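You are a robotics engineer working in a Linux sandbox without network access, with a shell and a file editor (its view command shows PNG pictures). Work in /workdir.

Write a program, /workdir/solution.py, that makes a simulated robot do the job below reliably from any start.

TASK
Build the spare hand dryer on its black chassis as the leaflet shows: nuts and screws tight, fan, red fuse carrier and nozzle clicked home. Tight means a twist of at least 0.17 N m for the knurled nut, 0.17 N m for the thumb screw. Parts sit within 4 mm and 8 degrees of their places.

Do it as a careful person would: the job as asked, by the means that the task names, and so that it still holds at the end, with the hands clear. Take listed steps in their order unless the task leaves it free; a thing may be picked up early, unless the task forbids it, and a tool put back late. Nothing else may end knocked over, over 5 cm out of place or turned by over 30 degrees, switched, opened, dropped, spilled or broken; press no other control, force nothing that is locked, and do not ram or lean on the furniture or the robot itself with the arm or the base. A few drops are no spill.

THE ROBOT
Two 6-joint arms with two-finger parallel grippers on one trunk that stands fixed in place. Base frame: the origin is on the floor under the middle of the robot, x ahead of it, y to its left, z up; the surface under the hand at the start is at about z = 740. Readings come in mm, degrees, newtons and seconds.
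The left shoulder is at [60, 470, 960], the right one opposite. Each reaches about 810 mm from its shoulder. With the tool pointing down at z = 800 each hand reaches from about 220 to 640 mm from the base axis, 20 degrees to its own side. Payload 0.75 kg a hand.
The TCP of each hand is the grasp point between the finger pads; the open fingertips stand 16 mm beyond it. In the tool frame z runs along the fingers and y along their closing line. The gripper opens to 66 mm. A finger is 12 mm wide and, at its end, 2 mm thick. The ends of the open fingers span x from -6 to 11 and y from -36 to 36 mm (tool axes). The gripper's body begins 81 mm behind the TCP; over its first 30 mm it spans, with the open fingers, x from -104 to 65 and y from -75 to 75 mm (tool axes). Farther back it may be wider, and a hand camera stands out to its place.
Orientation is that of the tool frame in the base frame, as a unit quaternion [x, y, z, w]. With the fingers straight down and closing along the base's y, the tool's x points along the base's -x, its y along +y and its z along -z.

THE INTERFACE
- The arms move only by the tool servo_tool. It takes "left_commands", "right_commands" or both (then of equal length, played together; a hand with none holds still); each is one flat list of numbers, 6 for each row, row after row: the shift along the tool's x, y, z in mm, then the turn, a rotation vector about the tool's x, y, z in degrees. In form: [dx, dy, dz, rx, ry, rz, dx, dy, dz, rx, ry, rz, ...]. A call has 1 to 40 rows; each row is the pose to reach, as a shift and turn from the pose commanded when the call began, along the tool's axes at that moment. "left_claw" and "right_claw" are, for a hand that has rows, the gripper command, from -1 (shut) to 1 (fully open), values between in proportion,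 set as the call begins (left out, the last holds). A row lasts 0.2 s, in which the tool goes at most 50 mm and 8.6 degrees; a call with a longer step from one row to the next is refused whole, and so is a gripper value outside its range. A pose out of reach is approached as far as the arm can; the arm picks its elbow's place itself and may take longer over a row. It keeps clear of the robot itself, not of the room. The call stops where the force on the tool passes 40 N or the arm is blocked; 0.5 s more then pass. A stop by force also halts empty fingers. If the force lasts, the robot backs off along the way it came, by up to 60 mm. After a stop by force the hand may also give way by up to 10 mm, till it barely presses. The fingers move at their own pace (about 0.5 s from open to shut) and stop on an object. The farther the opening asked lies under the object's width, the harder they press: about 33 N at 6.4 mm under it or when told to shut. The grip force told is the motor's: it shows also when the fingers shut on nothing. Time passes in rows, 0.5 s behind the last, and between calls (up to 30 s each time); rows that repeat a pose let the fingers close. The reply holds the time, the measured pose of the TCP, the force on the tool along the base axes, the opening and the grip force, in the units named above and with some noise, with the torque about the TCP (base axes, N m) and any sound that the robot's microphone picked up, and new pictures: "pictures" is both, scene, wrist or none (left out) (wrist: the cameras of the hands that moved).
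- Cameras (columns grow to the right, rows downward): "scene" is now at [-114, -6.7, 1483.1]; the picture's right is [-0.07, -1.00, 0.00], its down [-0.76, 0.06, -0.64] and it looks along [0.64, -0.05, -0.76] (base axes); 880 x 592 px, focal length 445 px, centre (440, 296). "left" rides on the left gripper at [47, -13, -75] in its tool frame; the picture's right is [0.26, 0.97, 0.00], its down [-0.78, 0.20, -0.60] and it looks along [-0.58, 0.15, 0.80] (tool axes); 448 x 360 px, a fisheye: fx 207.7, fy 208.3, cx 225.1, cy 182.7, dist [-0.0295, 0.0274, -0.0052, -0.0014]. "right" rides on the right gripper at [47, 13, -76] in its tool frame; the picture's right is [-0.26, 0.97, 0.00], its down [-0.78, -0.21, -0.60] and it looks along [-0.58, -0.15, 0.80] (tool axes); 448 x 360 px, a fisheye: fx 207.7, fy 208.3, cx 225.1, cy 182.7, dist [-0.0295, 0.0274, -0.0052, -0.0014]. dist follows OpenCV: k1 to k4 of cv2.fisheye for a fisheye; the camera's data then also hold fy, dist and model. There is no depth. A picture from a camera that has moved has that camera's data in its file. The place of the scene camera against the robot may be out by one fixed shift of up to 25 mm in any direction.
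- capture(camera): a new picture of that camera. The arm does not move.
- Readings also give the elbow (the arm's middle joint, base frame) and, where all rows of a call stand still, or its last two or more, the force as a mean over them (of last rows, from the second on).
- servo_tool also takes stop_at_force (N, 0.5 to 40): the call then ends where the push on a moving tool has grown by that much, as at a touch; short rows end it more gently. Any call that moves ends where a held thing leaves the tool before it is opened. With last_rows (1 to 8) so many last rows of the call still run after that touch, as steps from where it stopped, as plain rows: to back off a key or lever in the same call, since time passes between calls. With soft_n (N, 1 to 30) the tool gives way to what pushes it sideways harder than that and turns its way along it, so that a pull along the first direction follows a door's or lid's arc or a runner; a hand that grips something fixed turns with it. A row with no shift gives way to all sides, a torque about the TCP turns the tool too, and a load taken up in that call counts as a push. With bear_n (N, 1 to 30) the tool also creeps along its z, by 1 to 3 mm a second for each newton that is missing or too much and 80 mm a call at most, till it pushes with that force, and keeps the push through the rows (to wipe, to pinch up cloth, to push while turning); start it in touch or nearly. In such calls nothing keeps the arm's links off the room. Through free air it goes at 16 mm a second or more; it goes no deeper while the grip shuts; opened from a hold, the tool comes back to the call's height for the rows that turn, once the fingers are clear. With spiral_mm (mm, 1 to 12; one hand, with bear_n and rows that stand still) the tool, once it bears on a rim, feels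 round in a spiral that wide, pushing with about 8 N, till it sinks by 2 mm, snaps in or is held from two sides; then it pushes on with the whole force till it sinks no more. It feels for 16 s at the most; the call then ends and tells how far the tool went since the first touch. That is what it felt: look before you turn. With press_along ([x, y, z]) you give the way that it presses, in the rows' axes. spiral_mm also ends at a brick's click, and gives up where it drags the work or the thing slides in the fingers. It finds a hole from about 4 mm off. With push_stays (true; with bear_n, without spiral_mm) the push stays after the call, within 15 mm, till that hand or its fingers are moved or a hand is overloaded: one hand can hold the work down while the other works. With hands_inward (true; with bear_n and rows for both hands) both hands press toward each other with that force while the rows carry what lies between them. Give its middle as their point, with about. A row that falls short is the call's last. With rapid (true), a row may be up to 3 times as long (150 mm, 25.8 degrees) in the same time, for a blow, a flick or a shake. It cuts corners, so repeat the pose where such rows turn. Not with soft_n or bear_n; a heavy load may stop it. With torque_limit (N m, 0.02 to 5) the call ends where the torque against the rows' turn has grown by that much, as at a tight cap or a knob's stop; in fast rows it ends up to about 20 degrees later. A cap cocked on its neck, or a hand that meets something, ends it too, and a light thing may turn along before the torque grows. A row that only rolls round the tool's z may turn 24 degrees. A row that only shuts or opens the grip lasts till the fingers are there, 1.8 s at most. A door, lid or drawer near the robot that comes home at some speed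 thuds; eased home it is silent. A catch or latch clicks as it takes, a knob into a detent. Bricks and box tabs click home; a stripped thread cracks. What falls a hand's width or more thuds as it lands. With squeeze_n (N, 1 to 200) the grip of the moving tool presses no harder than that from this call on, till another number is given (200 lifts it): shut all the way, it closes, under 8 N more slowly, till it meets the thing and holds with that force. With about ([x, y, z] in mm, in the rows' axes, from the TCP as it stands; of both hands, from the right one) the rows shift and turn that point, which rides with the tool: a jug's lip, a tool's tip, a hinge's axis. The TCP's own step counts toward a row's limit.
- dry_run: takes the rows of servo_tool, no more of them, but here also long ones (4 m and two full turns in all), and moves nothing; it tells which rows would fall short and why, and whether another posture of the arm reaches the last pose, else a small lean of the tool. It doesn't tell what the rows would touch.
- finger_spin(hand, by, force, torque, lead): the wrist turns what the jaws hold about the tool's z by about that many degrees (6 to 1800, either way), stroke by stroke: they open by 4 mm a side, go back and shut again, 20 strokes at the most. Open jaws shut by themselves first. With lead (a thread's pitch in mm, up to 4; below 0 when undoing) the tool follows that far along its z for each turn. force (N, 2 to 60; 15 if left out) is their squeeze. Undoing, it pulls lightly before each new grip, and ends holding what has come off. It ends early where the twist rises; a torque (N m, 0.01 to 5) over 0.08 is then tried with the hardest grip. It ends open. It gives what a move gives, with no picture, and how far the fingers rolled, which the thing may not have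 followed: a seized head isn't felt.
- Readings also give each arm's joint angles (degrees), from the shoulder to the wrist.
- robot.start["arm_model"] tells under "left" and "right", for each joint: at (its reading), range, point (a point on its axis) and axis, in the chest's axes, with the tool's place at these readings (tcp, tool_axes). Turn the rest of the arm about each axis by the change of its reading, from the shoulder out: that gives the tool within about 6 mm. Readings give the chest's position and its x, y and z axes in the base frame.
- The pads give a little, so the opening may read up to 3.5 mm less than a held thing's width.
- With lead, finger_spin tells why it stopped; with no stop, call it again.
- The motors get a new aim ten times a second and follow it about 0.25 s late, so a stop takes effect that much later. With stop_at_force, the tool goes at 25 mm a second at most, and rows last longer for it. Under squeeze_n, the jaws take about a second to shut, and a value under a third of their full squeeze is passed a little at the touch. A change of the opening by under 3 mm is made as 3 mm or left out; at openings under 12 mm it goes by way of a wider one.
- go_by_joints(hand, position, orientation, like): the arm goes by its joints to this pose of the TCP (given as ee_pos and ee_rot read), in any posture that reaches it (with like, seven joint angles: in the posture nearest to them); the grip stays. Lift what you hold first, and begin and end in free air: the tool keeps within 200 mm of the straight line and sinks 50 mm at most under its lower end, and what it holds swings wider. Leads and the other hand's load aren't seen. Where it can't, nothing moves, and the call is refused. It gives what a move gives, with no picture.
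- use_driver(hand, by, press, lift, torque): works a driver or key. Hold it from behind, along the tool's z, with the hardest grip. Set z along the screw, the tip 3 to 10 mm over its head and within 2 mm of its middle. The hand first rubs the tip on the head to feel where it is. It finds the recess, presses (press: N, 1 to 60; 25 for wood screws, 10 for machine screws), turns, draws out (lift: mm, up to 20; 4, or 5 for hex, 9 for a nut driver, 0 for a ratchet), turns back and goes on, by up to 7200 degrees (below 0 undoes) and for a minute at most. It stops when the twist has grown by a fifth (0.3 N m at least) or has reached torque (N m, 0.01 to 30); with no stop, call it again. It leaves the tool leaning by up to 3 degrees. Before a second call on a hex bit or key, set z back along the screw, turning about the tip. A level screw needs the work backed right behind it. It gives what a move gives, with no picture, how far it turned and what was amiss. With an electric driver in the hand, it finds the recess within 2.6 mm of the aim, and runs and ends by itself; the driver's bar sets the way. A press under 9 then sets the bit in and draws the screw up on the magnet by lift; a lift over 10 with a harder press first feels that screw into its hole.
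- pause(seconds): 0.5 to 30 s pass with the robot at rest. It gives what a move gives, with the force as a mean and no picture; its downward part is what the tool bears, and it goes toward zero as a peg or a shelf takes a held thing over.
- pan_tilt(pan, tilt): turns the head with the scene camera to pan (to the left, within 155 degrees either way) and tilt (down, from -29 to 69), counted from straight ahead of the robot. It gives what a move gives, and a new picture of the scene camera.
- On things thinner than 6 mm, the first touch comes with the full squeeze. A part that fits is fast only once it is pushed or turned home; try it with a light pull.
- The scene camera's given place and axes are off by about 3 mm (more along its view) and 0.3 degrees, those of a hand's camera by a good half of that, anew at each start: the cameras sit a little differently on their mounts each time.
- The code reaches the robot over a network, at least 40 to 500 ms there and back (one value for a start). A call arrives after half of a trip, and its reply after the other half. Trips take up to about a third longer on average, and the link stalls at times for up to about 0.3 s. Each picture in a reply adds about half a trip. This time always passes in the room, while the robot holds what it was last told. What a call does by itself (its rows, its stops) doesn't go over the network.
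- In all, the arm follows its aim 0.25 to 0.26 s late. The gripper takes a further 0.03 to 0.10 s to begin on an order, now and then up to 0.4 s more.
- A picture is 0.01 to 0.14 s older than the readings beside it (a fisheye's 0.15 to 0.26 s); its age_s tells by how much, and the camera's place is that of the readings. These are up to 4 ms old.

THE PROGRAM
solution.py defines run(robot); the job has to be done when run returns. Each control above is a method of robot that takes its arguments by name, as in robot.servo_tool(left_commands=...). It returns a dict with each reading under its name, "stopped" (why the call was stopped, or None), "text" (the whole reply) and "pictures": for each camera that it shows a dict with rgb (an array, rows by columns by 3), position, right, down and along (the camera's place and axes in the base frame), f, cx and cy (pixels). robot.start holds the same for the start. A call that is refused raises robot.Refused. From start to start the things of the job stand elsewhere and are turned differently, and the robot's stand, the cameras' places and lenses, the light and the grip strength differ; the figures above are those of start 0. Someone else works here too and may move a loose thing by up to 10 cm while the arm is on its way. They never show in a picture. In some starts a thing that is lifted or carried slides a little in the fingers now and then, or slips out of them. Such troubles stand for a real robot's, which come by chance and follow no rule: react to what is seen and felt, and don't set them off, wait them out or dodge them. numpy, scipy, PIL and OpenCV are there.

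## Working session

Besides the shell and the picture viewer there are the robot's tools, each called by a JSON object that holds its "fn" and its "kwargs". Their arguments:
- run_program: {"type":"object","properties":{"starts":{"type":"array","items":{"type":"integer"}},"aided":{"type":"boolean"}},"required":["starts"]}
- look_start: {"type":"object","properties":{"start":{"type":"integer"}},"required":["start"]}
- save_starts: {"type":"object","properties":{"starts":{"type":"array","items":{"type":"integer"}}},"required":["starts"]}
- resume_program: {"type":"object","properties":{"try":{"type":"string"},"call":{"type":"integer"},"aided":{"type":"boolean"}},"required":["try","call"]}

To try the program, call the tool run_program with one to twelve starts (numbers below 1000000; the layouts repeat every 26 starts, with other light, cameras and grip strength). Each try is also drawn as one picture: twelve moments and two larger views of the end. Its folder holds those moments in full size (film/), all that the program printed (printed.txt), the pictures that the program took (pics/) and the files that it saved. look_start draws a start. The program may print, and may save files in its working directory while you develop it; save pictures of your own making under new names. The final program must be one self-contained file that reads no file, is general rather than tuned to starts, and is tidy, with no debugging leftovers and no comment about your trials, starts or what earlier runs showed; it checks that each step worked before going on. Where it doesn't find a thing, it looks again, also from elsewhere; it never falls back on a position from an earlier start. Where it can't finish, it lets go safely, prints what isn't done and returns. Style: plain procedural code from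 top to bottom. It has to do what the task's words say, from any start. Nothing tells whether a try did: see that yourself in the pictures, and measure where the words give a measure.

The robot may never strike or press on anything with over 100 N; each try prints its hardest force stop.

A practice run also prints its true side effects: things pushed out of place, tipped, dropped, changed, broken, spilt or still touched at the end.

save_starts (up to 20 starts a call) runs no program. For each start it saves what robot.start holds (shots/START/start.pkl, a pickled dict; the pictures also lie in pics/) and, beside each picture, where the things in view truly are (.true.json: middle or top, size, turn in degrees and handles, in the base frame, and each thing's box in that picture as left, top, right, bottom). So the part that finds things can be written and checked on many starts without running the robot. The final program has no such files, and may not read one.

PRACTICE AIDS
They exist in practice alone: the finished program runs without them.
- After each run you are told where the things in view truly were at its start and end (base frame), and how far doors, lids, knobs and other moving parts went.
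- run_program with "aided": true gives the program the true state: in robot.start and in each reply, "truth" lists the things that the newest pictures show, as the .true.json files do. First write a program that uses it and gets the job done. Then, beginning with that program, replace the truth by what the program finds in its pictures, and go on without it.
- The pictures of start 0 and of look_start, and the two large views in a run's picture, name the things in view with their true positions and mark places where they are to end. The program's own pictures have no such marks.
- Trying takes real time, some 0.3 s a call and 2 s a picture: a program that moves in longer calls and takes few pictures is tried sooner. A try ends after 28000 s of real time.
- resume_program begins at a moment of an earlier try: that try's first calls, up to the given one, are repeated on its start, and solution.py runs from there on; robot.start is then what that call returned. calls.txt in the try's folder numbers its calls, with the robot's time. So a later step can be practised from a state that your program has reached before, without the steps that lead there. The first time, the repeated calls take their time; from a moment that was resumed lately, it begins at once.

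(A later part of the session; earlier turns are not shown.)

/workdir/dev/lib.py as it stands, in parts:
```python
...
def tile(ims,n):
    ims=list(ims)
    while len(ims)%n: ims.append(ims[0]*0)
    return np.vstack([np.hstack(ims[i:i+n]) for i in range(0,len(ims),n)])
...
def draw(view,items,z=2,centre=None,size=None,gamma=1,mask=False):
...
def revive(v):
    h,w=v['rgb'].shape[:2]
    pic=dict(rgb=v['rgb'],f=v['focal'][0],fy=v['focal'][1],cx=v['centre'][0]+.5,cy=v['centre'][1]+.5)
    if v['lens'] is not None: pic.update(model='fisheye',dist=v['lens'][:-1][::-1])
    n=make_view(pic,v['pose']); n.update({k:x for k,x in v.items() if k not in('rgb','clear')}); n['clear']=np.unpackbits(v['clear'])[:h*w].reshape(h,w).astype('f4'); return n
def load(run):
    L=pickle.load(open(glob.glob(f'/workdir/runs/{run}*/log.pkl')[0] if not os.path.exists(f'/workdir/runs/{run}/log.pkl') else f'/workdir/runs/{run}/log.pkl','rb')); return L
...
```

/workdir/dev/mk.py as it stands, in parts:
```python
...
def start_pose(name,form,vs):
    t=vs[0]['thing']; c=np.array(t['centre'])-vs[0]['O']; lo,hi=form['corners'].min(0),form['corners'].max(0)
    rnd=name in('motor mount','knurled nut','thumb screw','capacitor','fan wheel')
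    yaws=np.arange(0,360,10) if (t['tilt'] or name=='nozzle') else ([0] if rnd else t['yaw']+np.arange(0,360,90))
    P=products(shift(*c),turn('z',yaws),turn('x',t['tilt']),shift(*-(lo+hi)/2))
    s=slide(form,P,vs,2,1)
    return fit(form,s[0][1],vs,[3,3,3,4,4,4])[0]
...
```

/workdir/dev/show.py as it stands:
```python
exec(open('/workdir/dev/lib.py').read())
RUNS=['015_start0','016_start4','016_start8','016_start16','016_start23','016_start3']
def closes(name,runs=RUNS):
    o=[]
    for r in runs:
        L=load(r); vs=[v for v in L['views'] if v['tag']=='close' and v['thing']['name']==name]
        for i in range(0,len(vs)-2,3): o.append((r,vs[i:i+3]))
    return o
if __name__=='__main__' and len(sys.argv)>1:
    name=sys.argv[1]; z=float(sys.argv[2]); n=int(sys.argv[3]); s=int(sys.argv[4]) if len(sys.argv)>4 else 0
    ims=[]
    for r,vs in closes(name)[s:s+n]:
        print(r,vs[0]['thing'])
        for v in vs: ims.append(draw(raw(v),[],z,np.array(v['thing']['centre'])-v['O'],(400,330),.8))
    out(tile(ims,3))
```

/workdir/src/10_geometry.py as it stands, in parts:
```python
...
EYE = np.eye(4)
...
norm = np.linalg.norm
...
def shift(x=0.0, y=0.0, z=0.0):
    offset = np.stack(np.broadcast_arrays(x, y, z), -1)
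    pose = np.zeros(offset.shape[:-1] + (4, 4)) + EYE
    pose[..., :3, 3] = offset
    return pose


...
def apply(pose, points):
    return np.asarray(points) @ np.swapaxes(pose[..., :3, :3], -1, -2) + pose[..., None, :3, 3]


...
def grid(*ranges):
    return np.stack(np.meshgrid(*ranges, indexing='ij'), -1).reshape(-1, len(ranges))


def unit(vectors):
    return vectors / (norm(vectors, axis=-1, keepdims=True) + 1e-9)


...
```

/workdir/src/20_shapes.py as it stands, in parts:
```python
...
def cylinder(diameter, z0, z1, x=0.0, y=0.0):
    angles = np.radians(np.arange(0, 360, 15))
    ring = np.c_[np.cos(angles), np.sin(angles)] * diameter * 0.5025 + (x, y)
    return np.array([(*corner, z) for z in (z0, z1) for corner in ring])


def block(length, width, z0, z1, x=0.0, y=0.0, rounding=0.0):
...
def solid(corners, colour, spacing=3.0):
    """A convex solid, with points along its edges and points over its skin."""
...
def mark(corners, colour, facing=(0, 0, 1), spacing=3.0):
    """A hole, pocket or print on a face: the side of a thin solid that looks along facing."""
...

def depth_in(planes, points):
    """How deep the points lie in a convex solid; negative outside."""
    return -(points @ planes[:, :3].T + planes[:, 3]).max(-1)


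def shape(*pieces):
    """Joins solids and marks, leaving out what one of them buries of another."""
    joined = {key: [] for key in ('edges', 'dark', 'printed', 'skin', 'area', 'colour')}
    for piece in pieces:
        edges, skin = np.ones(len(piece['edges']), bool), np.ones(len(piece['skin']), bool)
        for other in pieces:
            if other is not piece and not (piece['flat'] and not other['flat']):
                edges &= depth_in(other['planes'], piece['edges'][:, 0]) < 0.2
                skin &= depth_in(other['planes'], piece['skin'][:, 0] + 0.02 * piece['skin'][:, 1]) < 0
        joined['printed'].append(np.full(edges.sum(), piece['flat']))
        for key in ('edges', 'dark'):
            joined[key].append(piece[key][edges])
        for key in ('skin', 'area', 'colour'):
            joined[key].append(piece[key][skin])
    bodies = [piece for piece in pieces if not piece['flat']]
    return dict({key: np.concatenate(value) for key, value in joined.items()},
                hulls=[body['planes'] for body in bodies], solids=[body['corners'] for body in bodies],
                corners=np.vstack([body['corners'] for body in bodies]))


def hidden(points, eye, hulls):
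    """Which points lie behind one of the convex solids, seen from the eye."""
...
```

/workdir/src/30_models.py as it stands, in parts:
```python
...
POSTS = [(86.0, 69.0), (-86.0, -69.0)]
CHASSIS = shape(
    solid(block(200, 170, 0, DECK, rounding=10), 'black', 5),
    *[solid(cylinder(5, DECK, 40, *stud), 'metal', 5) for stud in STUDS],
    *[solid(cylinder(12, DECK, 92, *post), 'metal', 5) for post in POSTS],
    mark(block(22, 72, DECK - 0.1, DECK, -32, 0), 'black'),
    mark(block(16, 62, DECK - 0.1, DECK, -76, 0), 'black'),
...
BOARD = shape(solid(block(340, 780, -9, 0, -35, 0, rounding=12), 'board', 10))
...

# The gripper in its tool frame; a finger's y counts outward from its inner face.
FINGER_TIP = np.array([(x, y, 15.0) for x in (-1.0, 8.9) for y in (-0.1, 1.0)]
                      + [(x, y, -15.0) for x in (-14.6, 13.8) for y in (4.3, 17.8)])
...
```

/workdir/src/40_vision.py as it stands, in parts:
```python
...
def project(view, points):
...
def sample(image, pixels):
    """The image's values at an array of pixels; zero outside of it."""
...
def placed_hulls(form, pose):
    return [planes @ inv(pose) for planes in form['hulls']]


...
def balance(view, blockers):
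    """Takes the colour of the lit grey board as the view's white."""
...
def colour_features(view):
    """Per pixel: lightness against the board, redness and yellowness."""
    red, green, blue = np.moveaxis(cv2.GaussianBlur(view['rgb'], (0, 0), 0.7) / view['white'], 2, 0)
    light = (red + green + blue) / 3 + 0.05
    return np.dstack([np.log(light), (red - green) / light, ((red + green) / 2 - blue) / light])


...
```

View /workdir/pics/m.png

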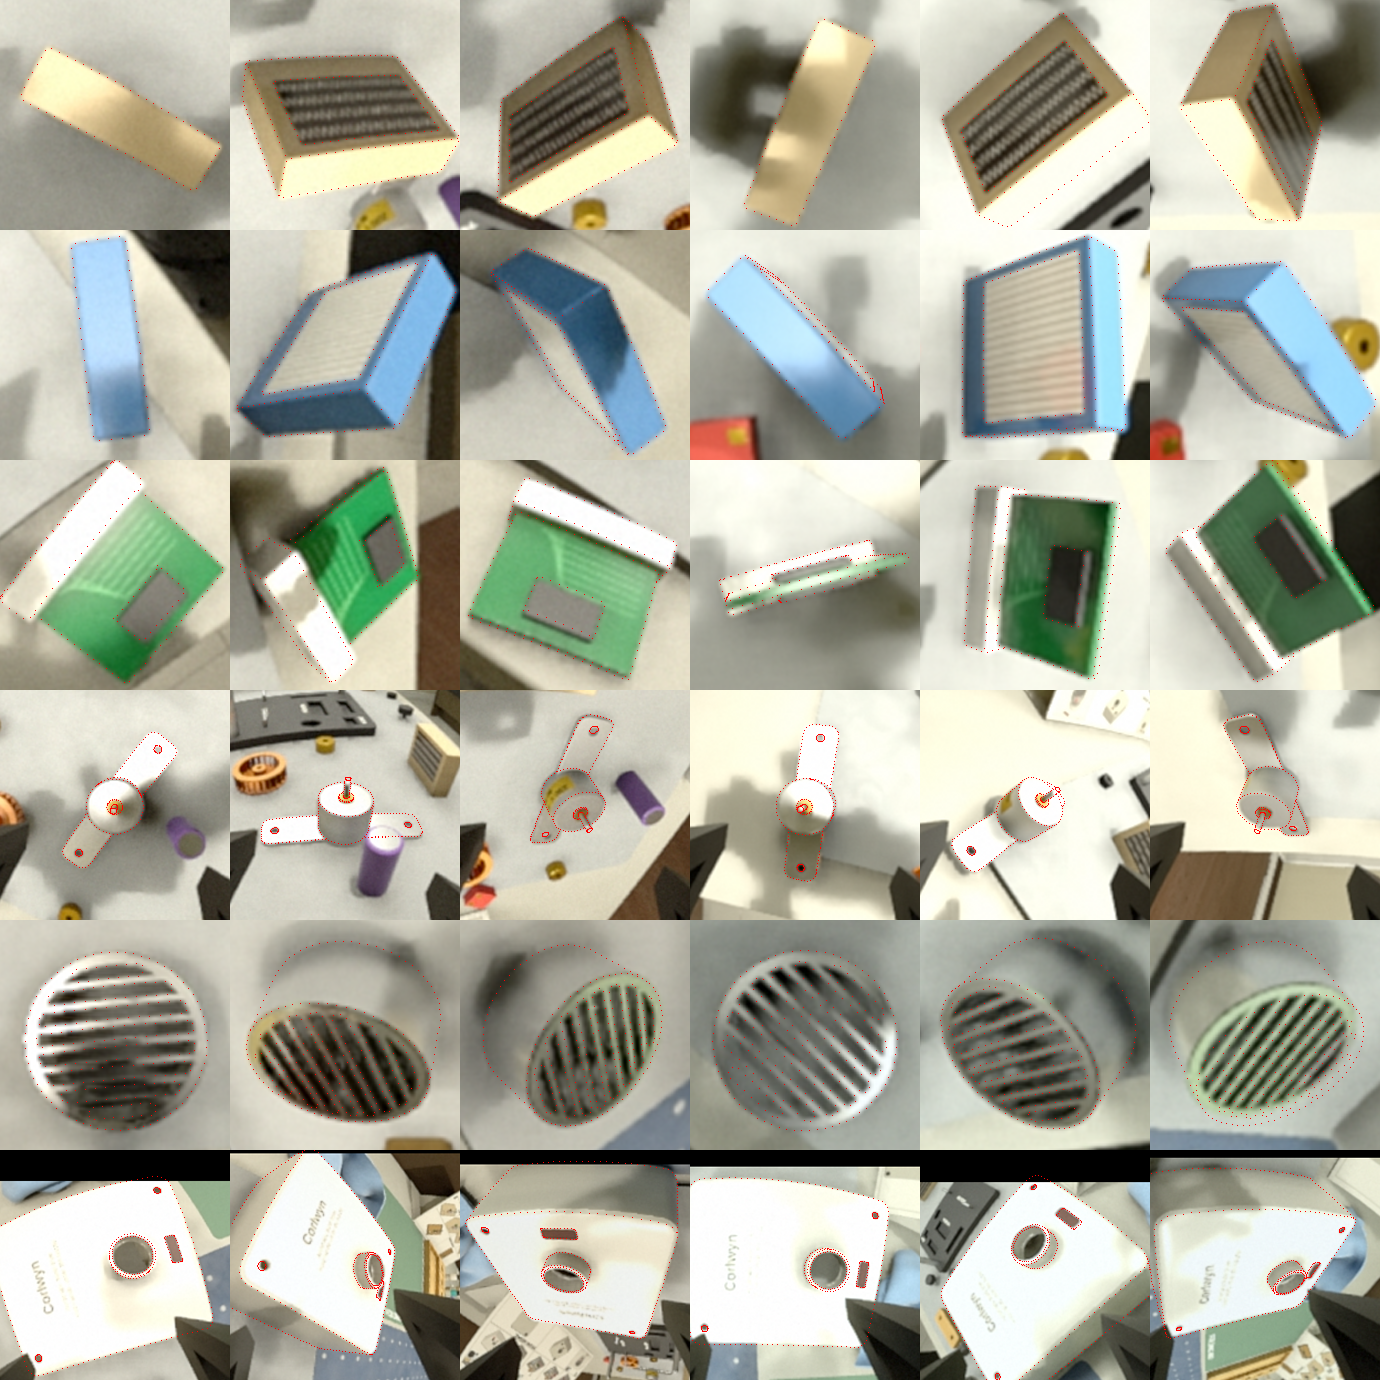

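```bash
cd /workdir; sed -i '1s/.*/exec(open("\/workdir\/dev\/mk.py").read().rsplit("if __name__",1)[0])/' dev/mk2.py; python3 dev/mk2.py
```

```text
nozzle {'d': 52.85, 'z': 24.46, 'dt': 51.94, 'i': 45.85, 'p': 5.87, 'g': 3.73} match [0.59 0.71 0.85]
dryer cover {'l': 208.37, 'w': 178.03, 'e': 90.23, 't': 92.76, 'r': 12.27, 'd': 44.0, 'x': -36.23, 'i': 37.67, 'wl': 11.29, 'ww': 28.95, 'wx': -80.62, 'h': 7.19} match [0.75 0.81 0.85]
```

```bash
cd /workdir; python3 - <<'E'
s=open('src/20_shapes.py').read()
s=s.replace("""                skin &= depth_in(other['planes'], piece['skin'][:, 0] + 0.02 * piece['skin'][:, 1]) < 0
""","""                skin &= depth_in(other['planes'], piece['skin'][:, 0] + 0.02 * piece['skin'][:, 1]) < -0.1 * other['flat']
""")
s=s.replace('''def depth_in(planes, points):''','''def end_marks(diameter, height, colour):
    return [mark(cylinder(diameter, height - 0.1, height), colour), mark(cylinder(diameter, 0, 0.1), colour, (0, 0, -1))]


def side_marks(length, thickness, z0, z1, colour, x=0.0):
    return [mark(block(length, 0.1, z0, z1, x, side * (thickness / 2 - 0.05)), colour, (0, side, 0)) for side in (1, -1)]


def depth_in(planes, points):''')
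open('src/20_shapes.py','w').write(s)
s=open('src/30_models.py').read()
s=s.replace('''
# The gripper in its tool frame''','''HOLDER = shape(solid(block(30, 90, 0, 14, rounding=4), 'wood'))

# Each part stands upright in its own frame, with the origin under its middle.
MOUNT = shape(solid(cylinder(19.6, 0, 12), 'black', 2), *end_marks(6.9, 12, 'black'))
MOTOR = shape(
    solid(block(140, 29.5, 0, 2, rounding=8), 'steel'),
    solid(cylinder(43.3, 2, 32.5), 'steel'),
    solid(cylinder(11.7, 32.5, 34), 'brass', 2),
    solid(cylinder(4.3, 34, 50), 'steel', 2),
    solid(cylinder(43.7, 10, 25)[[4, 5, 6, 7, 8, 28, 29, 30, 31, 32]], 'label'),
    *[mark(cylinder(6.8, 1.9, 2, x), 'hole', spacing=2) for x in (58, -58)])
NUT = shape(solid(cylinder(22.5, 0, 14), 'brass', 2), *end_marks(5.8, 14, 'black'))
FAN = shape(
    solid(cylinder(55.8, 0, 18.6), 'orange'),
    mark(cylinder(42.6, 18.5, 18.6), 'orange'),
    mark(cylinder(13.7, 15.6, 15.7), 'orange'),
    mark(cylinder(4.6, 15.6, 15.7), 'hole'))
FILTER = shape(solid(block(57.3, 15.7, 0, 55.8), 'blue'), *side_marks(49.2, 15.7, 10.8, 52, 'pleats'))
HEATER = shape(solid(block(69.4, 19.7, 0, 55.7), 'tan'), *side_marks(56.1, 19.7, 15.2, 50.4, 'grille'))
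FUSE = shape(solid(block(27.7, 13.4, 0, 27.8), 'red', 2),
             *side_marks(6, 13.4, 1.9, 8.8, 'contact', 8), *side_marks(6, 13.4, 1.9, 8.8, 'contact', -8))
CAPACITOR = shape(solid(cylinder(23.6, 0, 50.5), 'purple'), mark(cylinder(19.6, 50.4, 51.6), 'silver'))
SENSOR = shape(solid(block(59.7, 14, 0, 11.7), 'white'), solid(block(55.5, 2.7, 11.7, 55), 'green'),
               solid(block(23.8, 8.7, 35, 48), 'dark'))
COVER = shape(
    solid(block(208.5, 178.3, 0, 92, rounding=12.3), 'white', 6),
    solid(cylinder(44, 94.5, 107, -36), 'white'),
    mark(cylinder(37.8, 106.9, 107, -36), 'black'),
    mark(block(11.4, 29, 94.4, 94.5, -80.6, rounding=2), 'black'),
    *[mark(cylinder(7.2, 94.4, 94.5, *post), 'black', spacing=2) for post in POSTS])
SCREW = shape(solid(cylinder(23.9, 11.3, 23), 'dark', 2), solid(cylinder(5.5, 0, 11.3), 'steel', 2))
NOZZLE = shape(solid(cylinder(53, 0, 25.5), 'chrome'),
               *[mark(block(2 * np.sqrt(23 ** 2 - y ** 2), 3.7, 25.4, 25.5, 0, y), 'black') for y in np.arange(-3.5, 4) * 5.9])

# The gripper in its tool frame''')
open('src/30_models.py','w').write(s)
E
cat > dev/col.py <<'E'
exec(open("/workdir/dev/mk.py").read().rsplit("if __name__",1)[0])
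F={'motor mount':MOUNT,'knurled nut':NUT,'thumb screw':SCREW,'capacitor':CAPACITOR,'fan wheel':FAN,'fuse carrier':FUSE,'heater cassette':HEATER,'air filter':FILTER,'sensor board':SENSOR,'motor':MOTOR,'nozzle':NOZZLE,'dryer cover':COVER}
if __name__=='__main__':
  TRUE={}; S={}
  for name,f in F.items():
    for r,vs in closes(name):
        vs=[revive(v) for v in vs]; T=start_pose(name,f,vs); TRUE.setdefault(r,[]).append((name,T,vs[0]['thing']))
  pickle.dump(TRUE,open('/workdir/dev/true.pkl','wb'))
  for r in RUNS[:5]:
    L=load(r); hull=[placed_hulls(F[n],T) for n,T,_ in TRUE[r]]
    for v in L['views']:
        if v['tag'] not in('close','survey'): continue
        v=revive(v); balance(v,sum(hull,placed_hulls(CHASSIS,EYE))); ft=colour_features(v); eye=v['pose'][:3,3]
        for k,(n,T,_) in enumerate(TRUE[r]):
            f=F[n]; P=apply(T,f['skin'][:,0]); N=f['skin'][:,1]@T[:3,:3].T
            if norm(P[0]-eye)>350: continue
            ok=((unit(eye-P)*N).sum(1)>.35)&~hidden(P,eye,sum(hull,placed_hulls(CHASSIS,EYE)))&(sample(v['clear'],project(v,P))>.99)
            for c in set(f['colour']): S.setdefault((n,c),[]).append(sample(ft,project(v,P[ok&(f['colour']==c)])))
        P=grid(np.arange(-200,131,20),np.arange(-385,386,20),[0]); ok=~hidden(P,eye,sum(hull,placed_hulls(CHASSIS,EYE)))&(sample(v['clear'],project(v,P))>.99)
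        S.setdefault(('bg','board'),[]).append(sample(ft,project(v,P[ok])))
        P=grid(np.arange(-200,131,20),np.arange(405,470,10),[-9]); ok=~hidden(P,eye,sum(hull,placed_hulls(CHASSIS,EYE)))&(sample(v['clear'],project(v,P))>.99)
        S.setdefault(('bg','table'),[]).append(sample(ft,project(v,P[ok])))
  S={k:np.vstack(x) for k,x in S.items()}; pickle.dump(S,open('/workdir/dev/col.pkl','wb'))
  for k,x in S.items():
    if len(x): print('%-16s %-8s'%k,'%6d'%len(x),*[np.percentile(x[:,i],[8,25,50,75,92]) for i in range(3)])
E
time python3 dev/col.py
```

```text
motor mount      black      7642 [-2.45 -1.84 -1.15 -0.79 -0.42] [-0.01  0.01  0.03  0.07  0.13] [0.   0.04 0.07 0.14 0.22]
thumb screw      dark       7692 [-2.07 -1.49 -0.74 -0.55 -0.41] [-0.02  0.    0.02  0.04  0.15] [-0.01  0.01  0.03  0.1   0.27]
thumb screw      steel       456 [-1.97 -1.32 -0.86 -0.53 -0.27] [-0.03  0.    0.02  0.05  0.25] [-0.    0.02  0.05  0.14  0.47]
nozzle           chrome     4626 [-0.82 -0.51 -0.29 -0.1   0.18] [-0.05 -0.02 -0.    0.01  0.03] [-0.05 -0.01  0.01  0.05  0.13]
nozzle           black      4718 [-1.42 -0.95 -0.67 -0.43  0.01] [-0.07 -0.02  0.    0.02  0.05] [-0.04  0.01  0.04  0.11  0.22]
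dryer cover      white     17157 [-0.41 -0.15  0.27  0.36  0.43] [-0.05 -0.03  0.01  0.03  0.04] [-0.11 -0.06  0.02  0.06  0.09]
dryer cover      black      2672 [-1.4  -0.72 -0.45 -0.26  0.09] [-0.01  0.02  0.04  0.09  0.25] [-0.01  0.06  0.1   0.16  0.29]
bg               board     39209 [-0.47 -0.14  0.01  0.06  0.09] [-0.01 -0.    0.    0.01  0.02] [-0.01 -0.01  0.    0.01  0.06]
bg               table      9210 [-0.62 -0.31  0.01  0.07  0.11] [0.01 0.02 0.03 0.04 0.07] [0.05 0.07 0.08 0.12 0.19]
knurled nut      brass     11004 [-1.32 -0.95 -0.76 -0.4  -0.  ] [0.03 0.17 0.29 0.36 0.45] [0.16 0.51 0.85 1.03 1.13]
knurled nut      black       997 [-2.14 -1.63 -1.24 -0.82 -0.42] [0.14 0.32 0.43 0.53 0.67] [0.46 0.79 0.97 1.06 1.12]
capacitor        silver      942 [-1.07 -0.54 -0.28  0.14  0.23] [-0.01  0.01  0.05  0.08  0.28] [-0.27 -0.08  0.    0.1   0.19]
capacitor        purple     5097 [-1.18 -0.93 -0.68 -0.3  -0.11] [0.09 0.19 0.25 0.28 0.33] [-0.41 -0.38 -0.31 -0.21 -0.08]
fan wheel        orange    11434 [-1.4  -0.9  -0.49 -0.2  -0.03] [0.17 0.32 0.52 0.75 1.08] [0.29 0.46 0.67 0.94 1.1 ]
fuse carrier     contact    1188 [-0.74 -0.47 -0.33 -0.07  0.12] [0.07 0.29 0.55 0.74 0.95] [0.09 0.42 0.62 0.8  0.98]
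fuse carrier     red        9484 [-1.29 -0.89 -0.4  -0.23 -0.09] [0.29 0.55 0.83 1.12 1.37] [0.17 0.33 0.52 0.69 0.83]
heater cassette  grille     4531 [-1.37 -1.08 -0.86 -0.71 -0.33] [0.05 0.07 0.1  0.13 0.2 ] [0.09 0.13 0.18 0.25 0.37]
heater cassette  tan        9276 [-0.91 -0.69 -0.43  0.07  0.16] [-0.01  0.05  0.13  0.16  0.19] [0.13 0.19 0.28 0.35 0.43]
air filter       blue       7103 [-1.16 -0.91 -0.62 -0.16 -0.03] [-0.37 -0.32 -0.26 -0.17 -0.06] [-0.6  -0.54 -0.45 -0.29 -0.1 ]
air filter       pleats     5201 [-0.7  -0.41 -0.28 -0.16 -0.05] [-0.06  0.01  0.02  0.03  0.05] [-0.09  0.04  0.06  0.09  0.13]
sensor board     white      4224 [-0.78 -0.48 -0.23  0.01  0.21] [-0.02  0.    0.02  0.03  0.04] [-0.06  0.02  0.05  0.07  0.12]
sensor board     dark       1282 [-2.15 -1.78 -1.51 -1.1  -0.72] [-0.47 -0.2  -0.04  0.03  0.08] [0.04 0.09 0.14 0.2  0.29]
sensor board     green      6219 [-1.64 -1.29 -1.01 -0.68 -0.33] [-1.1  -0.71 -0.46 -0.25 -0.08] [0.07 0.12 0.18 0.26 0.39]
motor            hole       1538 [-0.89 -0.63 -0.43 -0.24 -0.06] [-0.01  0.    0.01  0.03  0.05] [-0.03 -0.    0.03  0.07  0.11]
motor            brass       860 [-1.05 -0.84 -0.58 -0.23  0.08] [0.03 0.1  0.17 0.24 0.31] [0.12 0.28 0.43 0.6  0.8 ]
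motor            label       592 [-1.   -0.82 -0.62 -0.44 -0.35] [0.01 0.05 0.21 0.25 0.27] [0.02 0.15 0.76 0.95 1.03]
motor            steel     18751 [-0.69 -0.44 -0.2   0.09  0.24] [-0.02  0.    0.02  0.03  0.06] [-0.08 -0.    0.03  0.07  0.18]
real	0m26.526s
user	0m26.192s
sys	0m0.377s
```

```bash
cd /workdir; python3 - <<'E'
import json,numpy as np,collections
D=collections.defaultdict(list)
for s in range(26):
    T=json.load(open(f'/workdir/shots/{s}/pics/000_scene.true.json'))['things']
    O=np.add([t for t in T if t['name']=='grey work board'][0]['centre'],(35,0,-2))
    for t in T: D[t['name']].append(np.r_[np.subtract(t['centre'],O),t['centre'][:2]])
for k,v in D.items(): v=np.array(v); print('%-18s'%k,len(v),v.min(0),v.max(0))
print([t for t in T if t['name']=='towel'])
E
cat > dev/a.py <<'E'
exec(open("/workdir/dev/col.py").read().rsplit("if __name__",1)[0])
L=load('016_start4'); vs=[v for v in L['views'] if v['tag']=='survey']
out(tile([draw(raw(v),[(BOARD,EYE),(HOLDER,shift(-160,-183))],1) for v in vs[:9]],3))
E
python3 dev/a.py
```

```text
motor              26 [-194.  149.   22.  326.    9.] [147. 385.  25. 673. 394.]
dryer cover        26 [ -18. -336.   53.  456. -491.] [  27. -227.   53.  562. -198.]
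heater cassette    26 [-198.  106.    1.  298.  -60.] [ 85. 432.  28. 605. 409.]
sensor board       26 [-204.  -51.   -3.  266. -121.] [130. 426.  27. 700. 361.]
air filter         26 [-204.  139.   -1.  270.  -24.] [128. 433.  28. 648. 463.]
capacitor          26 [-204.   67.    3.  268.  -52.] [127. 433.  26. 647. 463.]
motor mount        51 [-217. -140.   -3.  253. -260.] [144. 401.   6. 664. 408.]
fan wheel          26 [-210.  -53.    8.  283. -132.] [117. 396.   9. 637. 426.]
fuse carrier       26 [-211. -118.    5.  309. -202.] [142. 394.   7. 662. 417.]
nozzle             26 [-178. -348.   13.  292. -499.] [-136. -269.   13.  410. -259.]
knurled nut        52 [-220.  -11.    2.  250.  -96.] [110. 406.   7. 627. 415.]
thumb screw        52 [-215. -374.    2.  268. -431.] [ -7. 167.  15. 513. 197.]
grey work board    26 [ -35.    0.    2.  435. -170.] [-35.   0.   2. 535.  30.]
dryer chassis      1 [   0.    0.   46.  520. -170.] [   0.    0.   46.  520. -170.]
[]
```

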